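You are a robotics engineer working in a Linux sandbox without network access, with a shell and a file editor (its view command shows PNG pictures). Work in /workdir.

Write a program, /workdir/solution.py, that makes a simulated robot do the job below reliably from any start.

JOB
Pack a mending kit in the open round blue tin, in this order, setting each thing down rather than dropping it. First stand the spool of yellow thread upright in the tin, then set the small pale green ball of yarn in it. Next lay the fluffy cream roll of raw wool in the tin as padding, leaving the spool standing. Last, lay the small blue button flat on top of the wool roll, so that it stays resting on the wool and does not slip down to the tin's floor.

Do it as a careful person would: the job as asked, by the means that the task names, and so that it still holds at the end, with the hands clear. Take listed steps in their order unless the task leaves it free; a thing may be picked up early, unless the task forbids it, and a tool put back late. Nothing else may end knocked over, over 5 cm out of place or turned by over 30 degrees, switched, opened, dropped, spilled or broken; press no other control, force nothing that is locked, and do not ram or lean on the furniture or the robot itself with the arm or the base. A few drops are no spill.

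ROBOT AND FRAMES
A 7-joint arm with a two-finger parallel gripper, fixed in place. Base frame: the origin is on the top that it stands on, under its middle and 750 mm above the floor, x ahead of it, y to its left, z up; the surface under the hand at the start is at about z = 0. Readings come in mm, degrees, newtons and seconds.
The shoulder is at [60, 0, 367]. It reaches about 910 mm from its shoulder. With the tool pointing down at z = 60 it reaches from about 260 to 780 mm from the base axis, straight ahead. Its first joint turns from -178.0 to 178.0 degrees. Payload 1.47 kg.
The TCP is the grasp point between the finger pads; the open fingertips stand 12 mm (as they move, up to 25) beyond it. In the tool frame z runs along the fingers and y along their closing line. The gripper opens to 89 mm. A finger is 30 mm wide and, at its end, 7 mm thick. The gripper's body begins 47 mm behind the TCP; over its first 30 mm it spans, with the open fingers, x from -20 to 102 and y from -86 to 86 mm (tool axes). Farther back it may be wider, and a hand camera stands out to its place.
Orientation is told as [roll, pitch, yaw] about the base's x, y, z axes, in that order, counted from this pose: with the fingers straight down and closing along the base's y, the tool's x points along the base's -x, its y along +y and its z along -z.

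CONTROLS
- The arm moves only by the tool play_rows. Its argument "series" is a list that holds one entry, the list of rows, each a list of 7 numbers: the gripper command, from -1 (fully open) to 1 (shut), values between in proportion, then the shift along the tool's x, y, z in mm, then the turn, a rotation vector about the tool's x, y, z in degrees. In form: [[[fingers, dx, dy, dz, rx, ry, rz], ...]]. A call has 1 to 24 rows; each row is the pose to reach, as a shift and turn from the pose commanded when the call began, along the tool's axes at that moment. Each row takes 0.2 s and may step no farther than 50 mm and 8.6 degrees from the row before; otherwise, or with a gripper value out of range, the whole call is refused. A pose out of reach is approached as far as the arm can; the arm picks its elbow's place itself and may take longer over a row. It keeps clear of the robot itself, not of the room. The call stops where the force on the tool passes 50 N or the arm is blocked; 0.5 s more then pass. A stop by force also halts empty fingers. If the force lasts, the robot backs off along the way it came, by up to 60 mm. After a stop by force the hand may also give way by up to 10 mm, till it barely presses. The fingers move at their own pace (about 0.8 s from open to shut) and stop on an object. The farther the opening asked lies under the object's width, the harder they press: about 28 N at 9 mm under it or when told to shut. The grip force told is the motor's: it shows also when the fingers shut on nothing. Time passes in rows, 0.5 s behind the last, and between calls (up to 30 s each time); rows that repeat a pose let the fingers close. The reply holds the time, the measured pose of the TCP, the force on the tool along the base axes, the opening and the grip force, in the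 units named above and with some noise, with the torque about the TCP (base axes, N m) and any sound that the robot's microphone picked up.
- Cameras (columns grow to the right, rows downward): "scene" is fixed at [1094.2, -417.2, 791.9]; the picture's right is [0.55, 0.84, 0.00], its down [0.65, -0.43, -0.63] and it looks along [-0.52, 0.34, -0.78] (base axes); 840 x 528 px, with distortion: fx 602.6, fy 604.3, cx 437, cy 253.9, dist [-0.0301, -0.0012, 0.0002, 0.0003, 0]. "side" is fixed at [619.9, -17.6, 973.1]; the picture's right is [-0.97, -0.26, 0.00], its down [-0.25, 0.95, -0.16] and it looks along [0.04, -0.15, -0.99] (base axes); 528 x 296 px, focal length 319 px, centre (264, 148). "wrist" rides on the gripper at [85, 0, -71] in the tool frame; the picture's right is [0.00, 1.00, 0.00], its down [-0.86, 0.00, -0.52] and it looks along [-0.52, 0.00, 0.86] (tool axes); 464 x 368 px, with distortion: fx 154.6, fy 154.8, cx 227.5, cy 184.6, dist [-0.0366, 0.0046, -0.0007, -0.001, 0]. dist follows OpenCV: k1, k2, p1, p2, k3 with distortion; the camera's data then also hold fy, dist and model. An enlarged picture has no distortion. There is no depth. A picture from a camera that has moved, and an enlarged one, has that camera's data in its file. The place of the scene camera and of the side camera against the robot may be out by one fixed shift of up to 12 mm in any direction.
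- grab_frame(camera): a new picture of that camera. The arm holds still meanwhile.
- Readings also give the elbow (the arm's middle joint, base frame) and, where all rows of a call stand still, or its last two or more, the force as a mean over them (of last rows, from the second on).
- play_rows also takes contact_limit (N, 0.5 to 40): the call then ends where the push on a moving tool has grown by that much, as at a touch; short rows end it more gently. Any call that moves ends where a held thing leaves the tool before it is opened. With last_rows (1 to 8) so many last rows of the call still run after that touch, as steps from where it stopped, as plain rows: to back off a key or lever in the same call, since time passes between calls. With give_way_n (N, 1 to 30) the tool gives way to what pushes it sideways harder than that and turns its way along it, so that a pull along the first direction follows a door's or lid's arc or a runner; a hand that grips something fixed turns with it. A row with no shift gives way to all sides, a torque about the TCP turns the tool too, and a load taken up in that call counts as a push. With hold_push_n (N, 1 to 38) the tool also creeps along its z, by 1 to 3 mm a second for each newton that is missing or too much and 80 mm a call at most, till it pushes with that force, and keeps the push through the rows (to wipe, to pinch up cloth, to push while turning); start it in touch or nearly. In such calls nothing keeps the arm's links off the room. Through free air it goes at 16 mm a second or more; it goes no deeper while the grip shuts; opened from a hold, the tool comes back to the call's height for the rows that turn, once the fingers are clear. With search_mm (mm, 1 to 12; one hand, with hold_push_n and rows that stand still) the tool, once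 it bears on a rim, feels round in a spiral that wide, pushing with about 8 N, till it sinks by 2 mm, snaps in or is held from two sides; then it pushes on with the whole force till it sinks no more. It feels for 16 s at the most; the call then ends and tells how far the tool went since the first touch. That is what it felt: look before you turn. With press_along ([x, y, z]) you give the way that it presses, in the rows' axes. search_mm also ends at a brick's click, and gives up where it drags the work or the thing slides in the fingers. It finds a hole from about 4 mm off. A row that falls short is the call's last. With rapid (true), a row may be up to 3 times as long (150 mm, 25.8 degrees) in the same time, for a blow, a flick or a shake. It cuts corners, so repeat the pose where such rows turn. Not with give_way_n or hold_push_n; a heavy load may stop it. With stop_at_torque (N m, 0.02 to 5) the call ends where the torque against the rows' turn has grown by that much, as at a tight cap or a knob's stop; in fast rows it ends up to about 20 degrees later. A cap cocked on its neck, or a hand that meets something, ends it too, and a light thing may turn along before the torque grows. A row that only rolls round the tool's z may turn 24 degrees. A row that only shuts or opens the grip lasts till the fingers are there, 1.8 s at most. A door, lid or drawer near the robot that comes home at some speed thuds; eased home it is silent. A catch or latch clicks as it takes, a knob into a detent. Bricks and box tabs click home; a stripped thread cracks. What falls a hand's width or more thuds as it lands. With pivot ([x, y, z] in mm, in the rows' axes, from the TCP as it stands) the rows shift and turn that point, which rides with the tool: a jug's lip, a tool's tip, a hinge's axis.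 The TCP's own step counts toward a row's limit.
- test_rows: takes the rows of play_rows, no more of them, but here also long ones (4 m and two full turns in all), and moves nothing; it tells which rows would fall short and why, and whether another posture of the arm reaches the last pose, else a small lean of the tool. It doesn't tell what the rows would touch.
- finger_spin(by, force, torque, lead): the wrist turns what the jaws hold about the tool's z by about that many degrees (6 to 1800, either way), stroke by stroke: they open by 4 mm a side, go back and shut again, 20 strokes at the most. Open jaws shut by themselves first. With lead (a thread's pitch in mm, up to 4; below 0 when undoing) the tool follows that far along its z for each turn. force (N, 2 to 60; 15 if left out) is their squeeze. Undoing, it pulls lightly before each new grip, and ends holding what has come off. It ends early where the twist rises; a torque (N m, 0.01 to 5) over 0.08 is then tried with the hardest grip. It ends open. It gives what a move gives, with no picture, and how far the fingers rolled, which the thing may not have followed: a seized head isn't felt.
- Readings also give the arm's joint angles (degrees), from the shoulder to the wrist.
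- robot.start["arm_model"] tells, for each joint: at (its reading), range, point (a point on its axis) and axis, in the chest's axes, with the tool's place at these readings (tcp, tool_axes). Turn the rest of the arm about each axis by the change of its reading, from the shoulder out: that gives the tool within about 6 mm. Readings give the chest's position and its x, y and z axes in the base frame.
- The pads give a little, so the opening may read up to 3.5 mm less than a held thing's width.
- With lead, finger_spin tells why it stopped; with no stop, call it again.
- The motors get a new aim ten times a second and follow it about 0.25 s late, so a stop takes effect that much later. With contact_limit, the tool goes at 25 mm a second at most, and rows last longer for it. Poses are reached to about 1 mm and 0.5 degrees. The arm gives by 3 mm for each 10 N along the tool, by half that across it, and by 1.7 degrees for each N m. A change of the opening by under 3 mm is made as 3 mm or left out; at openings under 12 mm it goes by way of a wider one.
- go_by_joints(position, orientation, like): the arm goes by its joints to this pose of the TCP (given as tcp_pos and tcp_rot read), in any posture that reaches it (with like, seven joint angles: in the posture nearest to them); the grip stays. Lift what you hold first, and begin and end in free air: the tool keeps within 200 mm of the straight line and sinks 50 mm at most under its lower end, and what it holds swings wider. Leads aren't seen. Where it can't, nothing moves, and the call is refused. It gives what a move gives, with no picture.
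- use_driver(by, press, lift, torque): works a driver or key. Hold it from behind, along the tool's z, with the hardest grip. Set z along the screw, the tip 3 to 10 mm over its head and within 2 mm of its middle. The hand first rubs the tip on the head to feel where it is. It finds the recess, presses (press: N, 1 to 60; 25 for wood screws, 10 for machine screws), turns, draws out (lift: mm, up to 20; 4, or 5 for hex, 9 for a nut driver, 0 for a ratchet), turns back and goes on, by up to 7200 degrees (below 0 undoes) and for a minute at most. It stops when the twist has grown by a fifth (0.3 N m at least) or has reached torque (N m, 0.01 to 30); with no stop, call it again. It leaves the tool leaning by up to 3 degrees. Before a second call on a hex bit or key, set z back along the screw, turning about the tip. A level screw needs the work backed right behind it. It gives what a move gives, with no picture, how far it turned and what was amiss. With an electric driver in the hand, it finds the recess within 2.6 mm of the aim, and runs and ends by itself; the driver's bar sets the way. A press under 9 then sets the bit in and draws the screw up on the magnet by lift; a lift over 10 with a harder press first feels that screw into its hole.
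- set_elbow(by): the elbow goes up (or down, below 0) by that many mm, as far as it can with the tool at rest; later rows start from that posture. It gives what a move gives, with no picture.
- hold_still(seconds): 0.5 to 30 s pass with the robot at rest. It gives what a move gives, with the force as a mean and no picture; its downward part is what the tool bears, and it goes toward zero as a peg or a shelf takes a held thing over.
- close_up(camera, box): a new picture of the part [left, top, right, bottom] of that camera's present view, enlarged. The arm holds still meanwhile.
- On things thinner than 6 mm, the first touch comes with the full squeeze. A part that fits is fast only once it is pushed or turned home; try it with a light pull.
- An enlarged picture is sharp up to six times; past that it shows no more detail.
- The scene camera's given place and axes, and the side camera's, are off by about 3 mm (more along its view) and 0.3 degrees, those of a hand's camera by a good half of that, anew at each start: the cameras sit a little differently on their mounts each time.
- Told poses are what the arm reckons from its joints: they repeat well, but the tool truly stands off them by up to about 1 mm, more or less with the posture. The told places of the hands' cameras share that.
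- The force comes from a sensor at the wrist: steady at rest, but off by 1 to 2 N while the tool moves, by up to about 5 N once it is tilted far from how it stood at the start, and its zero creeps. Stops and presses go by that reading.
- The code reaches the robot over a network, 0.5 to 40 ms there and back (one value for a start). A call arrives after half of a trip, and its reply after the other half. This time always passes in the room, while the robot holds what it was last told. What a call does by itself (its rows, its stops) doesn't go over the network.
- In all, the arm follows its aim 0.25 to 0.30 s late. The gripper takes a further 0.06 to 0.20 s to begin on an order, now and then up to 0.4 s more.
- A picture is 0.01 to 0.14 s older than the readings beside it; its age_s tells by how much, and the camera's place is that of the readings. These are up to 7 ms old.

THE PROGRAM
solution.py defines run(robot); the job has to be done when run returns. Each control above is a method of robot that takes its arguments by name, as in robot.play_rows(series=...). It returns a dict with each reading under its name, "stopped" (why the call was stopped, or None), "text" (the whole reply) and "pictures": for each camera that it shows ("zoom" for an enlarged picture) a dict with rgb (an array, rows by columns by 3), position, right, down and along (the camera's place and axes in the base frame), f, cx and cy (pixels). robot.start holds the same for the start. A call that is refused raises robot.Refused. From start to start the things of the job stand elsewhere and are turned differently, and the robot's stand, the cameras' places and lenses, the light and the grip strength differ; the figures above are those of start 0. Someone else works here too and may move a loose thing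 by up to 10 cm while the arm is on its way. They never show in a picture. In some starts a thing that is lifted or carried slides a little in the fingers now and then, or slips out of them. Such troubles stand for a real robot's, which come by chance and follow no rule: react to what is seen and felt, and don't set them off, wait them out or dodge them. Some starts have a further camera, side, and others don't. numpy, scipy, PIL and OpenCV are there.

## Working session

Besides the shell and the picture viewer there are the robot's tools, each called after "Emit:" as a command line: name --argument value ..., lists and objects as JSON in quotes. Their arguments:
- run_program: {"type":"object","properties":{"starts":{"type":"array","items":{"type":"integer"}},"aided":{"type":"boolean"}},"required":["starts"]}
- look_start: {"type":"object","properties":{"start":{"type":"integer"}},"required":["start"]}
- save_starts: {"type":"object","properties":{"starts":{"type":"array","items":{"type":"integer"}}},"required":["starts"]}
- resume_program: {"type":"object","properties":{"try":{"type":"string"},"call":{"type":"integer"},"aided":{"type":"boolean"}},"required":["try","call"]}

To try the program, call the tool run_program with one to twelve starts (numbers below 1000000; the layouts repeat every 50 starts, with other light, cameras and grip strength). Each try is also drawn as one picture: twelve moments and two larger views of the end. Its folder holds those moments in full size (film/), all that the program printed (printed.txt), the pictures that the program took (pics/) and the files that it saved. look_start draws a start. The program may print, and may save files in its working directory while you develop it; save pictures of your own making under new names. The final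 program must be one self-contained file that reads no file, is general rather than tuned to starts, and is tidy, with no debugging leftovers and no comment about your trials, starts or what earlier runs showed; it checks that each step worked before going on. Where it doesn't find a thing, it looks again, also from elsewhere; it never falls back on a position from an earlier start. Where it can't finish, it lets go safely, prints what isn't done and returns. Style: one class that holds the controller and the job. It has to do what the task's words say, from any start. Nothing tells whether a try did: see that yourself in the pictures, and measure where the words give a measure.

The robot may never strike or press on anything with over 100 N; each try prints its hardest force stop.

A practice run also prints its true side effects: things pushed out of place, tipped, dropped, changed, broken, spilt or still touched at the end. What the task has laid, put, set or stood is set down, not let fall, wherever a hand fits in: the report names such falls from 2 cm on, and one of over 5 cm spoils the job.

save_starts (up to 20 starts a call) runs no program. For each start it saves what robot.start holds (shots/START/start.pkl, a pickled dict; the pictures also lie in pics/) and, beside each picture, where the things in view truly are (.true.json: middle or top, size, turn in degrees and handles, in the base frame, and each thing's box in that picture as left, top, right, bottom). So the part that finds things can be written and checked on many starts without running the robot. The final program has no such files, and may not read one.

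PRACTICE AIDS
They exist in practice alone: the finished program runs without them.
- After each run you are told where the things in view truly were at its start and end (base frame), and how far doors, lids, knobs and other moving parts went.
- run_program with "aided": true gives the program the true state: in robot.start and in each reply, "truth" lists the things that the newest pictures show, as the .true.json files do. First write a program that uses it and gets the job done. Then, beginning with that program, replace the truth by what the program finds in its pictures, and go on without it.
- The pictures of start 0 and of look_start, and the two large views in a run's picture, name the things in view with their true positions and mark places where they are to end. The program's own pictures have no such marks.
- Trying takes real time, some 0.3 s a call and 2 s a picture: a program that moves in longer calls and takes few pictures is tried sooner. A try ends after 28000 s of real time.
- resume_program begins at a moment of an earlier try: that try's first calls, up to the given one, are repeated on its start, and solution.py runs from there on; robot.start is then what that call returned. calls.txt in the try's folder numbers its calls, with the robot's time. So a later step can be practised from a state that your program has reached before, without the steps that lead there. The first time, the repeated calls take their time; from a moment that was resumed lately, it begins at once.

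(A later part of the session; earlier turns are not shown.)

Emit:
run_program --starts '[115,119,120,121,122,123,124,125,126,127,128,129]'

```text
start 115: the program ran to its end; ended at 417 s after 240 calls; force stops 0; side effects: none; picture: runs/033_start115/film.png
truly, at the start (base frame, mm): thread spool middle [709.0, 467.0, 22.0], turned 73.0 degrees; bobbin tin middle [470.0, 430.0, 43.0], turned 0.0 degrees; small green yarn ball middle [322.0, 649.0, 14.0]; roll of raw wool middle [676.0, 344.0, 11.0], turned -3.0 degrees; button middle [608.0, 477.0, 2.0], turned 73.0 degrees; sanding block middle [370.0, 290.0, 15.0], turned 4.0 degrees; waxing sponge middle [520.0, 290.0, 14.0]; wide shed stick middle [435.0, 195.0, 4.0], turned 0.0 degrees; warp thread middle [128.0, 425.0, 23.0]; warp thread middle [123.0, 426.0, 23.0]; warp thread middle [117.0, 428.0, 23.0]; warp thread middle [113.0, 429.0, 23.0]; warp thread middle [107.0, 430.0, 23.0]; warp thread middle [102.0, 432.0, 23.0]; white skein middle [368.0, 597.0, 19.0]; warp thread middle [96.0, 433.0, 23.0]
truly, at the end (base frame, mm): thread spool middle [425.0, 466.0, 26.0], turned -139.0 degrees; bobbin tin middle [470.0, 430.0, 43.0], turned 0.0 degrees; small green yarn ball middle [504.0, 385.0, 18.0]; roll of raw wool middle [497.0, 444.0, 15.0], turned 46.0 degrees; button middle [498.0, 443.0, 27.0], turned -72.0 degrees; sanding block middle [370.0, 290.0, 15.0], turned 4.0 degrees; wide shed stick middle [435.0, 195.0, 4.0], turned 0.0 degrees; waxing sponge middle [520.0, 290.0, 14.0]; warp thread middle [128.0, 425.0, 23.0]; warp thread middle [123.0, 426.0, 23.0]; warp thread middle [117.0, 428.0, 23.0]; warp thread middle [113.0, 429.0, 23.0]; warp thread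 middle [107.0, 430.0, 23.0]; warp thread middle [102.0, 432.0, 23.0]; warp thread middle [96.0, 433.0, 23.0]; white skein middle [368.0, 597.0, 19.0]
truly, parts that move: licker-in roller turns from 0 (shut) to 360 (open) degrees: 0 at the start, 0 to 0 on the way, 0 at the end; drum carder crank turns from 0 (shut) to 360 (open) degrees: 0 at the start, 0 to 0 on the way, 0 at the end

start 119: the program ran to its end; ended at 307 s after 178 calls; force stops 0; side effects: none; picture: runs/033_start119/film.png
truly, at the start (base frame, mm): thread spool middle [668.0, 485.0, 22.0], turned 40.0 degrees; bobbin tin middle [470.0, 430.0, 43.0], turned 0.0 degrees; small green yarn ball middle [322.0, 649.0, 14.0]; roll of raw wool middle [676.0, 347.0, 11.0], turned -179.0 degrees; button middle [705.0, 286.0, 2.0], turned 39.0 degrees; wide shed stick middle [435.0, 195.0, 4.0], turned 0.0 degrees; waxing sponge middle [520.0, 290.0, 14.0]; sanding block middle [370.0, 290.0, 15.0], turned 4.0 degrees
truly, at the end (base frame, mm): thread spool middle [426.0, 466.0, 26.0], turned 146.0 degrees; bobbin tin middle [470.0, 430.0, 43.0], turned 0.0 degrees; small green yarn ball middle [504.0, 386.0, 18.0]; roll of raw wool middle [496.0, 442.0, 15.0], turned -134.0 degrees; button middle [499.0, 444.0, 27.0], turned 39.0 degrees; sanding block middle [370.0, 290.0, 15.0], turned 4.0 degrees; wide shed stick middle [435.0, 195.0, 4.0], turned 0.0 degrees; waxing sponge middle [520.0, 290.0, 14.0]; warp thread middle [128.0, 425.0, 23.0]; warp thread middle [123.0, 426.0, 23.0]; warp thread middle [117.0, 428.0, 23.0]; warp thread middle [113.0, 429.0, 23.0]; warp thread middle [107.0, 430.0, 23.0]; warp thread middle [102.0, 432.0, 23.0]; warp thread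 middle [96.0, 433.0, 23.0]; white skein middle [368.0, 597.0, 19.0]
truly, parts that move: licker-in roller turns from 0 (shut) to 360 (open) degrees: 0 at the start, 0 to 0 on the way, 0 at the end; drum carder crank turns from 0 (shut) to 360 (open) degrees: 0 at the start, 0 to 0 on the way, 0 at the end

start 120: the program ran to its end; ended at 321 s after 188 calls; force stops 0; side effects: none; picture: runs/033_start120/film.png
truly, at the start (base frame, mm): thread spool middle [754.0, 473.0, 22.0], turned -152.0 degrees; bobbin tin middle [520.0, 430.0, 43.0], turned 0.0 degrees; small green yarn ball middle [372.0, 649.0, 14.0]; roll of raw wool middle [756.0, 383.0, 11.0], turned 91.0 degrees; button middle [694.0, 152.0, 2.0], turned 110.0 degrees; wide shed stick middle [485.0, 195.0, 4.0], turned 0.0 degrees; sanding block middle [420.0, 290.0, 15.0], turned 4.0 degrees; waxing sponge middle [570.0, 290.0, 14.0]
truly, at the end (base frame, mm): thread spool middle [477.0, 468.0, 26.0], turned -54.0 degrees; bobbin tin middle [520.0, 430.0, 43.0], turned 0.0 degrees; small green yarn ball middle [551.0, 384.0, 18.0]; roll of raw wool middle [550.0, 455.0, 15.0], turned 58.0 degrees; button middle [551.0, 455.0, 27.0], turned 153.0 degrees; sanding block middle [420.0, 290.0, 15.0], turned 4.0 degrees; wide shed stick middle [485.0, 195.0, 4.0], turned 0.0 degrees; waxing sponge middle [570.0, 290.0, 14.0]; warp thread middle [178.0, 425.0, 23.0]; warp thread middle [173.0, 426.0, 23.0]; warp thread middle [167.0, 428.0, 23.0]; warp thread middle [163.0, 429.0, 23.0]; warp thread middle [157.0, 430.0, 23.0]; warp thread middle [152.0, 432.0, 23.0]; warp thread middle [146.0, 433.0, 23.0]; white skein middle [418.0, 597.0, 19.0]
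truly, parts that move: licker-in roller turns from 0 (shut) to 360 (open) degrees: 0 at the start, 0 to 0 on the way, 0 at the end; drum carder crank turns from 0 (shut) to 360 (open) degrees: 0 at the start, 0 to 0 on the way, 0 at the end

start 121: the program ran to its end; ended at 309 s after 179 calls; force stops 0; side effects: none; picture: runs/033_start121/film.png
truly, at the start (base frame, mm): thread spool middle [668.0, 485.0, 22.0], turned 40.0 degrees; bobbin tin middle [470.0, 430.0, 43.0], turned 0.0 degrees; small green yarn ball middle [322.0, 649.0, 14.0]; roll of raw wool middle [716.0, 256.0, 11.0], turned 48.0 degrees; button middle [616.0, 229.0, 2.0], turned -63.0 degrees; warp thread middle [128.0, 425.0, 23.0]; warp thread middle [123.0, 426.0, 23.0]; warp thread middle [117.0, 428.0, 23.0]; warp thread middle [113.0, 429.0, 23.0]; warp thread middle [107.0, 430.0, 23.0]; warp thread middle [102.0, 432.0, 23.0]; warp thread middle [96.0, 433.0, 23.0]; warp thread middle [92.0, 434.0, 23.0]; warp thread middle [86.0, 436.0, 23.0]; warp thread middle [81.0, 437.0, 23.0]; warp thread middle [75.0, 435.0, 23.0]
truly, at the end (base frame, mm): thread spool middle [425.0, 466.0, 26.0], turned 146.0 degrees; bobbin tin middle [470.0, 430.0, 43.0], turned 0.0 degrees; small green yarn ball middle [504.0, 386.0, 18.0]; roll of raw wool middle [497.0, 443.0, 15.0], turned 46.0 degrees; button middle [497.0, 442.0, 27.0], turned -34.0 degrees; sanding block middle [370.0, 290.0, 15.0], turned 4.0 degrees; wide shed stick middle [435.0, 195.0, 4.0], turned 0.0 degrees; waxing sponge middle [520.0, 290.0, 14.0]; warp thread middle [128.0, 425.0, 23.0]; warp thread middle [123.0, 426.0, 23.0]; warp thread middle [117.0, 428.0, 23.0]; warp thread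 middle [113.0, 429.0, 23.0]; warp thread middle [107.0, 430.0, 23.0]; warp thread middle [102.0, 432.0, 23.0]; white skein middle [368.0, 597.0, 19.0]; warp thread middle [96.0, 433.0, 23.0]
truly, parts that move: licker-in roller turns from 0 (shut) to 360 (open) degrees: 0 at the start, 0 to 0 on the way, 0 at the end; drum carder crank turns from 0 (shut) to 360 (open) degrees: 0 at the start, 0 to 0 on the way, 0 at the end

start 122: the program ran to its end; ended at 350 s after 187 calls; force stops 0; side effects: none; picture: runs/033_start122/film.png
truly, at the start (base frame, mm): thread spool middle [667.0, 453.0, 22.0], turned -122.0 degrees; bobbin tin middle [420.0, 430.0, 43.0], turned 0.0 degrees; small green yarn ball middle [272.0, 649.0, 14.0]; roll of raw wool middle [661.0, 361.0, 11.0], turned 17.0 degrees; button middle [609.0, 163.0, 2.0], turned 19.0 degrees; warp thread middle [67.0, 428.0, 23.0]; warp thread middle [63.0, 429.0, 23.0]; warp thread middle [73.0, 426.0, 23.0]; warp thread middle [57.0, 430.0, 23.0]; warp thread middle [78.0, 425.0, 23.0]; warp thread middle [52.0, 432.0, 23.0]; warp thread middle [46.0, 433.0, 23.0]; warp thread middle [42.0, 434.0, 23.0]; warp thread middle [36.0, 436.0, 23.0]; warp thread middle [31.0, 437.0, 23.0]; warp thread middle [19.0, 432.0, 23.0]
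truly, at the end (base frame, mm): thread spool middle [374.0, 464.0, 26.0], turned 41.0 degrees; bobbin tin middle [420.0, 430.0, 43.0], turned 0.0 degrees; small green yarn ball middle [457.0, 389.0, 18.0]; roll of raw wool middle [446.0, 444.0, 15.0], turned 50.0 degrees; button middle [446.0, 442.0, 27.0], turned 54.0 degrees; sanding block middle [320.0, 290.0, 15.0], turned 4.0 degrees; wide shed stick middle [385.0, 195.0, 4.0], turned 0.0 degrees; waxing sponge middle [470.0, 290.0, 14.0]; warp thread middle [78.0, 425.0, 23.0]; warp thread middle [73.0, 426.0, 23.0]; warp thread middle [67.0, 428.0, 23.0]; warp thread middle [63.0, 429.0, 23.0]; white skein middle [318.0, 597.0, 19.0]; warp thread middle [57.0, 430.0, 23.0]; warp thread middle [52.0, 432.0, 23.0]; thread spool middle [590.0, 435.0, 22.0], turned 0.0 degrees
truly, parts that move: licker-in roller turns from 0 (shut) to 360 (open) degrees: 0 at the start, 0 to 0 on the way, 0 at the end; drum carder crank turns from 0 (shut) to 360 (open) degrees: 0 at the start, 0 to 0 on the way, 0 at the end

start 123: the program ran to its end; ended at 337 s after 187 calls; force stops 0; side effects: none; picture: runs/033_start123/film.png
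truly, at the start (base frame, mm): thread spool middle [668.0, 485.0, 22.0], turned 40.0 degrees; bobbin tin middle [470.0, 430.0, 43.0], turned 0.0 degrees; small green yarn ball middle [322.0, 649.0, 14.0]; roll of raw wool middle [719.0, 376.0, 11.0], turned 69.0 degrees; button middle [715.0, 477.0, 2.0], turned -1.0 degrees; waxing sponge middle [520.0, 290.0, 14.0]; wide shed stick middle [435.0, 195.0, 4.0], turned 0.0 degrees; sanding block middle [370.0, 290.0, 15.0], turned 4.0 degrees; thread spool middle [640.0, 435.0, 22.0], turned 0.0 degrees; thread spool middle [640.0, 535.0, 22.0], turned 80.0 degrees; white skein middle [368.0, 597.0, 19.0]; licker-in roller middle [878.0, 336.0, 79.0], turned to 0.0 degrees (shut 0.0, open 360.0)
truly, at the end (base frame, mm): thread spool middle [426.0, 466.0, 26.0], turned 146.0 degrees; bobbin tin middle [470.0, 430.0, 43.0], turned 0.0 degrees; small green yarn ball middle [503.0, 387.0, 18.0]; roll of raw wool middle [495.0, 444.0, 15.0], turned 45.0 degrees; button middle [495.0, 442.0, 27.0], turned 36.0 degrees; sanding block middle [370.0, 290.0, 15.0], turned 4.0 degrees; wide shed stick middle [435.0, 195.0, 4.0], turned 0.0 degrees; waxing sponge middle [520.0, 290.0, 14.0]; warp thread middle [128.0, 425.0, 23.0]; warp thread middle [123.0, 426.0, 23.0]; warp thread middle [117.0, 428.0, 23.0]; warp thread middle [113.0, 429.0, 23.0]; warp thread middle [107.0, 430.0, 23.0]; warp thread middle [102.0, 432.0, 23.0]; white skein middle [368.0, 597.0, 19.0]; warp thread middle [96.0, 433.0, 23.0]
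truly, parts that move: licker-in roller turns from 0 (shut) to 360 (open) degrees: 0 at the start, 0 to 0 on the way, 0 at the end; drum carder crank turns from 0 (shut) to 360 (open) degrees: 0 at the start, 0 to 0 on the way, 0 at the end

start 124: the program ran to its end; ended at 322 s after 182 calls; force stops 0; side effects: none; picture: runs/033_start124/film.png
truly, at the start (base frame, mm): thread spool middle [700.0, 479.0, 22.0], turned 113.0 degrees; bobbin tin middle [470.0, 430.0, 43.0], turned 0.0 degrees; small green yarn ball middle [322.0, 649.0, 14.0]; roll of raw wool middle [697.0, 359.0, 11.0], turned 105.0 degrees; button middle [689.0, 174.0, 2.0], turned -141.0 degrees; sanding block middle [370.0, 290.0, 15.0], turned 4.0 degrees; wide shed stick middle [435.0, 195.0, 4.0], turned 0.0 degrees; waxing sponge middle [520.0, 290.0, 14.0]; warp thread middle [128.0, 425.0, 23.0]; warp thread middle [123.0, 426.0, 23.0]; warp thread middle [117.0, 428.0, 23.0]; warp thread middle [113.0, 429.0, 23.0]; warp thread middle [107.0, 430.0, 23.0]; warp thread middle [102.0, 432.0, 23.0]; warp thread middle [96.0, 433.0, 23.0]; warp thread middle [92.0, 434.0, 23.0]
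truly, at the end (base frame, mm): thread spool middle [427.0, 467.0, 26.0], turned -124.0 degrees; bobbin tin middle [470.0, 430.0, 43.0], turned 0.0 degrees; small green yarn ball middle [503.0, 397.0, 18.0]; roll of raw wool middle [501.0, 457.0, 15.0], turned 38.0 degrees; button middle [504.0, 457.0, 27.0], turned -119.0 degrees; sanding block middle [370.0, 290.0, 15.0], turned 4.0 degrees; wide shed stick middle [435.0, 195.0, 4.0], turned 0.0 degrees; waxing sponge middle [520.0, 290.0, 14.0]; warp thread middle [128.0, 425.0, 23.0]; warp thread middle [123.0, 426.0, 23.0]; warp thread middle [117.0, 428.0, 23.0]; warp thread middle [113.0, 429.0, 23.0]; warp thread middle [107.0, 430.0, 23.0]; warp thread middle [102.0, 432.0, 23.0]; white skein middle [368.0, 597.0, 19.0]; warp thread middle [96.0, 433.0, 23.0]
truly, parts that move: licker-in roller turns from 0 (shut) to 360 (open) degrees: 0 at the start, 0 to 0 on the way, 0 at the end; drum carder crank turns from 0 (shut) to 360 (open) degrees: 0 at the start, 0 to 0 on the way, 0 at the end

start 125: the program ran to its end; ended at 326 s after 183 calls; force stops 0; side effects: none; picture: runs/033_start125/film.png
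truly, at the start (base frame, mm): thread spool middle [746.0, 479.0, 22.0], turned -80.0 degrees; bobbin tin middle [520.0, 430.0, 43.0], turned 0.0 degrees; small green yarn ball middle [372.0, 649.0, 14.0]; roll of raw wool middle [772.0, 217.0, 11.0], turned 144.0 degrees; button middle [694.0, 482.0, 2.0], turned -9.0 degrees; warp thread middle [178.0, 425.0, 23.0]; warp thread middle [173.0, 426.0, 23.0]; warp thread middle [167.0, 428.0, 23.0]; warp thread middle [163.0, 429.0, 23.0]; warp thread middle [157.0, 430.0, 23.0]; warp thread middle [152.0, 432.0, 23.0]; warp thread middle [146.0, 433.0, 23.0]; warp thread middle [142.0, 434.0, 23.0]; warp thread middle [136.0, 436.0, 23.0]; warp thread middle [131.0, 437.0, 23.0]; warp thread middle [125.0, 435.0, 23.0]
truly, at the end (base frame, mm): thread spool middle [477.0, 468.0, 26.0], turned 18.0 degrees; bobbin tin middle [520.0, 430.0, 43.0], turned 0.0 degrees; small green yarn ball middle [552.0, 386.0, 18.0]; roll of raw wool middle [544.0, 456.0, 15.0], turned -143.0 degrees; button middle [550.0, 461.0, 27.0], turned -44.0 degrees; sanding block middle [420.0, 290.0, 15.0], turned 4.0 degrees; wide shed stick middle [485.0, 195.0, 4.0], turned 0.0 degrees; waxing sponge middle [570.0, 290.0, 14.0]; warp thread middle [178.0, 425.0, 23.0]; warp thread middle [173.0, 426.0, 23.0]; warp thread middle [167.0, 428.0, 23.0]; warp thread middle [163.0, 429.0, 23.0]; warp thread middle [157.0, 430.0, 23.0]; warp thread middle [152.0, 432.0, 23.0]; warp thread middle [146.0, 433.0, 23.0]; white skein middle [418.0, 597.0, 19.0]
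truly, parts that move: licker-in roller turns from 0 (shut) to 360 (open) degrees: 0 at the start, 0 to 0 on the way, 0 at the end; drum carder crank turns from 0 (shut) to 360 (open) degrees: 0 at the start, 0 to 0 on the way, 0 at the end

start 126: the program ran to its end; ended at 335 s after 185 calls; force stops 0; side effects: none; picture: runs/033_start126/film.png
truly, at the start (base frame, mm): thread spool middle [668.0, 485.0, 22.0], turned 40.0 degrees; bobbin tin middle [470.0, 430.0, 43.0], turned 0.0 degrees; small green yarn ball middle [322.0, 649.0, 14.0]; roll of raw wool middle [678.0, 212.0, 11.0], turned -11.0 degrees; button middle [648.0, 289.0, 2.0], turned 118.0 degrees; warp thread middle [81.0, 437.0, 23.0]; warp thread middle [75.0, 435.0, 23.0]; warp thread middle [86.0, 436.0, 23.0]; warp thread middle [69.0, 432.0, 23.0]; warp thread middle [92.0, 434.0, 23.0]; warp thread middle [96.0, 433.0, 23.0]; warp thread middle [62.0, 429.0, 23.0]; warp thread middle [102.0, 432.0, 23.0]; warp thread middle [56.0, 426.0, 23.0]; warp thread middle [107.0, 430.0, 23.0]; warp thread middle [50.0, 427.0, 23.0]
truly, at the end (base frame, mm): thread spool middle [425.0, 467.0, 26.0], turned 146.0 degrees; bobbin tin middle [470.0, 430.0, 43.0], turned 0.0 degrees; small green yarn ball middle [504.0, 385.0, 18.0]; roll of raw wool middle [496.0, 447.0, 15.0], turned 21.0 degrees; button middle [497.0, 447.0, 27.0], turned 114.0 degrees; sanding block middle [370.0, 290.0, 15.0], turned 4.0 degrees; wide shed stick middle [435.0, 195.0, 4.0], turned 0.0 degrees; waxing sponge middle [520.0, 290.0, 14.0]; warp thread middle [128.0, 425.0, 23.0]; warp thread middle [123.0, 426.0, 23.0]; warp thread middle [117.0, 428.0, 23.0]; warp thread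 middle [113.0, 429.0, 23.0]; warp thread middle [107.0, 430.0, 23.0]; warp thread middle [102.0, 432.0, 23.0]; warp thread middle [96.0, 433.0, 23.0]; white skein middle [368.0, 597.0, 19.0]
truly, parts that move: licker-in roller turns from 0 (shut) to 360 (open) degrees: 0 at the start, 0 to 0 on the way, 0 at the end; drum carder crank turns from 0 (shut) to 360 (open) degrees: 0 at the start, 0 to 0 on the way, 0 at the end

start 127: the program ran to its end; ended at 329 s after 186 calls; force stops 0; side effects: none; picture: runs/033_start127/film.png
truly, at the start (base frame, mm): thread spool middle [618.0, 485.0, 22.0], turned 40.0 degrees; bobbin tin middle [420.0, 430.0, 43.0], turned 0.0 degrees; small green yarn ball middle [272.0, 649.0, 14.0]; roll of raw wool middle [648.0, 270.0, 11.0], turned 39.0 degrees; button middle [679.0, 380.0, 2.0], turned -66.0 degrees; wide shed stick middle [385.0, 195.0, 4.0], turned 0.0 degrees; waxing sponge middle [470.0, 290.0, 14.0]; sanding block middle [320.0, 290.0, 15.0], turned 4.0 degrees; thread spool middle [590.0, 435.0, 22.0], turned 0.0 degrees
truly, at the end (base frame, mm): thread spool middle [373.0, 464.0, 26.0], turned 155.0 degrees; bobbin tin middle [420.0, 430.0, 43.0], turned 0.0 degrees; small green yarn ball middle [456.0, 388.0, 18.0]; roll of raw wool middle [434.0, 445.0, 15.0], turned 35.0 degrees; button middle [436.0, 445.0, 27.0], turned -54.0 degrees; sanding block middle [320.0, 290.0, 15.0], turned 4.0 degrees; wide shed stick middle [385.0, 195.0, 4.0], turned 0.0 degrees; waxing sponge middle [470.0, 290.0, 14.0]; warp thread middle [78.0, 425.0, 23.0]; warp thread middle [73.0, 426.0, 23.0]; warp thread middle [67.0, 428.0, 23.0]; warp thread middle [63.0, 429.0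, 23.0]; white skein middle [318.0, 597.0, 19.0]; warp thread middle [57.0, 430.0, 23.0]; warp thread middle [52.0, 432.0, 23.0]; thread spool middle [590.0, 435.0, 22.0], turned 0.0 degrees
truly, parts that move: licker-in roller turns from 0 (shut) to 360 (open) degrees: 0 at the start, 0 to 0 on the way, 0 at the end; drum carder crank turns from 0 (shut) to 360 (open) degrees: 0 at the start, 0 to 0 on the way, 0 at the end

start 128: the program ran to its end; ended at 346 s after 205 calls; force stops 0; side effects: none; picture: runs/033_start128/film.png
truly, at the start (base frame, mm): thread spool middle [735.0, 467.0, 22.0], turned 169.0 degrees; bobbin tin middle [520.0, 430.0, 43.0], turned 0.0 degrees; small green yarn ball middle [372.0, 649.0, 14.0]; roll of raw wool middle [736.0, 300.0, 11.0], turned 18.0 degrees; button middle [765.0, 208.0, 2.0], turned 135.0 degrees; warp thread middle [178.0, 425.0, 23.0]; warp thread middle [173.0, 426.0, 23.0]; warp thread middle [167.0, 428.0, 23.0]; warp thread middle [163.0, 429.0, 23.0]; warp thread middle [157.0, 430.0, 23.0]; warp thread middle [152.0, 432.0, 23.0]; warp thread middle [146.0, 433.0, 23.0]; warp thread middle [142.0, 434.0, 23.0]; warp thread middle [136.0, 436.0, 23.0]; warp thread middle [131.0, 437.0, 23.0]; warp thread middle [125.0, 435.0, 23.0]
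truly, at the end (base frame, mm): thread spool middle [479.0, 468.0, 26.0], turned -58.0 degrees; bobbin tin middle [520.0, 430.0, 43.0], turned 0.0 degrees; small green yarn ball middle [553.0, 385.0, 18.0]; roll of raw wool middle [546.0, 443.0, 15.0], turned 43.0 degrees; button middle [547.0, 444.0, 27.0], turned 139.0 degrees; sanding block middle [420.0, 290.0, 15.0], turned 4.0 degrees; wide shed stick middle [485.0, 195.0, 4.0], turned 0.0 degrees; waxing sponge middle [570.0, 290.0, 14.0]; warp thread middle [178.0, 425.0, 23.0]; warp thread middle [173.0, 426.0, 23.0]; warp thread middle [167.0, 428.0, 23.0]; warp thread middle [163.0, 429.0, 23.0]; warp thread middle [157.0, 430.0, 23.0]; warp thread middle [152.0, 432.0, 23.0]; warp thread middle [146.0, 433.0, 23.0]; white skein middle [418.0, 597.0, 19.0]
truly, parts that move: licker-in roller turns from 0 (shut) to 360 (open) degrees: 0 at the start, 0 to 0 on the way, 0 at the end; drum carder crank turns from 0 (shut) to 360 (open) degrees: 0 at the start, 0 to 0 on the way, 0 at the end

start 129: the program ran to its end; ended at 332 s after 182 calls; force stops 0; side effects: none; picture: runs/033_start129/film.png
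truly, at the start (base frame, mm): thread spool middle [668.0, 485.0, 22.0], turned 40.0 degrees; bobbin tin middle [470.0, 430.0, 43.0], turned 0.0 degrees; small green yarn ball middle [322.0, 649.0, 14.0]; roll of raw wool middle [707.0, 272.0, 11.0], turned 130.0 degrees; button middle [638.0, 376.0, 2.0], turned -131.0 degrees; grooved heddle bar middle [12.0, 383.0, 31.0], turned -104.0 degrees; warp thread middle [56.0, 426.0, 23.0]; warp thread middle [50.0, 427.0, 23.0]; warp thread middle [46.0, 428.0, 23.0]; warp thread middle [62.0, 429.0, 23.0]; warp thread middle [40.0, 430.0, 23.0]; warp thread middle [69.0, 432.0, 23.0]; warp thread middle [35.0, 431.0, 23.0]; warp thread middle [30.0, 433.0, 23.0]; warp thread middle [75.0, 435.0, 23.0]; warp thread middle [25.0, 434.0, 23.0]
truly, at the end (base frame, mm): thread spool middle [429.0, 466.0, 26.0], turned 138.0 degrees; bobbin tin middle [470.0, 430.0, 43.0], turned 0.0 degrees; small green yarn ball middle [505.0, 398.0, 18.0]; roll of raw wool middle [496.0, 455.0, 15.0], turned -134.0 degrees; button middle [501.0, 461.0, 27.0], turned -95.0 degrees; sanding block middle [370.0, 290.0, 15.0], turned 4.0 degrees; wide shed stick middle [435.0, 195.0, 4.0], turned 0.0 degrees; waxing sponge middle [520.0, 290.0, 14.0]; warp thread middle [128.0, 425.0, 23.0]; warp thread middle [123.0, 426.0, 23.0]; warp thread middle [117.0, 428.0, 23.0]; warp thread middle [113.0, 429.0, 23.0]; warp thread middle [107.0, 430.0, 23.0]; warp thread middle [102.0, 432.0, 23.0]; white skein middle [368.0, 597.0, 19.0]; warp thread middle [96.0, 433.0, 23.0]
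truly, parts that move: licker-in roller turns from 0 (shut) to 360 (open) degrees: 0 at the start, 0 to 0 on the way, 0 at the end; drum carder crank turns from 0 (shut) to 360 (open) degrees: 0 at the start, 0 to 0 on the way, 0 at the end
```

```bash
cd /workdir; for f in runs/033_*; do n=$(grep -E "STOP|SHORT|False|NO WAY|touch (None|[2-9]|-[2-9]|1[0-9])" $f/log.txt | cut -c1-140 | head -6); [ -n "$n" ] && echo "$f: $n"; done; grep -E "way|INSPECT|PICK|PUT|NONE" runs/033_start115/log.txt | sed -E 's/  +/ /g; s/yaw-out/y/; s/ lift.*//; s/ cpu.*//' | head -30 | cut -c1-110
```

```text
runs/033_start115: 301.2 PICK button False gap 0.0 
340.9 PICK button False gap 33.9 
runs/033_start128: 49.7 PICK spool False gap 44.0 
34.9 way spool y -48 lean 54 gap 44 cost 6.3 total 6.7 least 8.5 spare 9 [703.2 467.1 40.1]
59.8 PICK spool True gap 27.2 
59.8 way spool y 85 lean 54 gap 38 cost 0.7 total 7.6 least 3.1 spare 91 [429.4 461.7 44.1]
90.5 PUT spool True [425.4 465.6 4. ] 
103.7 INSPECT ['spool']
117.5 way ball y 64 lean 36 gap 52 cost 3.0 total 7.4 least 3.9 spare 57 [326.7 645.7 31.9]
144.4 PICK ball True gap 24.0 
144.4 way ball y -100 lean 36 gap 47 cost 1.0 total 1.0 least 9.0 spare 80 [500.4 389.6 35.9]
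173.9 PUT ball True [503.5 384.4 4. ] 
190.7 INSPECT ['spool', 'ball']
208.0 way wool y -31 lean 0 gap 59 cost 0.2 total 0.2 least 16.9 spare 11 [676.2 343.8 26. ]
228.9 PICK wool True gap 38.7 
228.9 way wool y 1 lean 0 gap 49 cost 1.7 total 1.8 least 8.2 spare 94 [497. 443.6 30. ]
254.2 PUT wool True [497. 443.6 4. ] 
260.3 INSPECT ['spool', 'ball', 'wool']
260.3 spot button pic 0 400 NONE
264.1 spot button pic 42 400 NONE
279.6 way button y -8 lean 12 gap 34 cost 0.3 total 0.6 least 7.6 spare 31 [613.3 479.3 27.5]
301.2 PICK button False gap 0.0 
320.2 way button y 136 lean 6 gap 34 cost 0.8 total 0.9 least 8.0 spare 16 [596.2 422.3 26.4]
340.9 spot button pic 65 10 NONE
340.9 PICK button False gap 33.9 
358.9 way button y 136 lean 6 gap 34 cost 0.8 total 1.0 least 7.8 spare 16 [596. 422.4 26.4]
388.8 PICK button True gap 22.1 
388.8 way button y 2 lean 6 gap 32 cost 0.7 total 0.7 least 17.0 spare 117 [500.8 445.4 51.4]
411.1 PUT button True [496.9 441.1 25. ] 
416.8 INSPECT ['spool', 'ball', 'wool', 'button']
```

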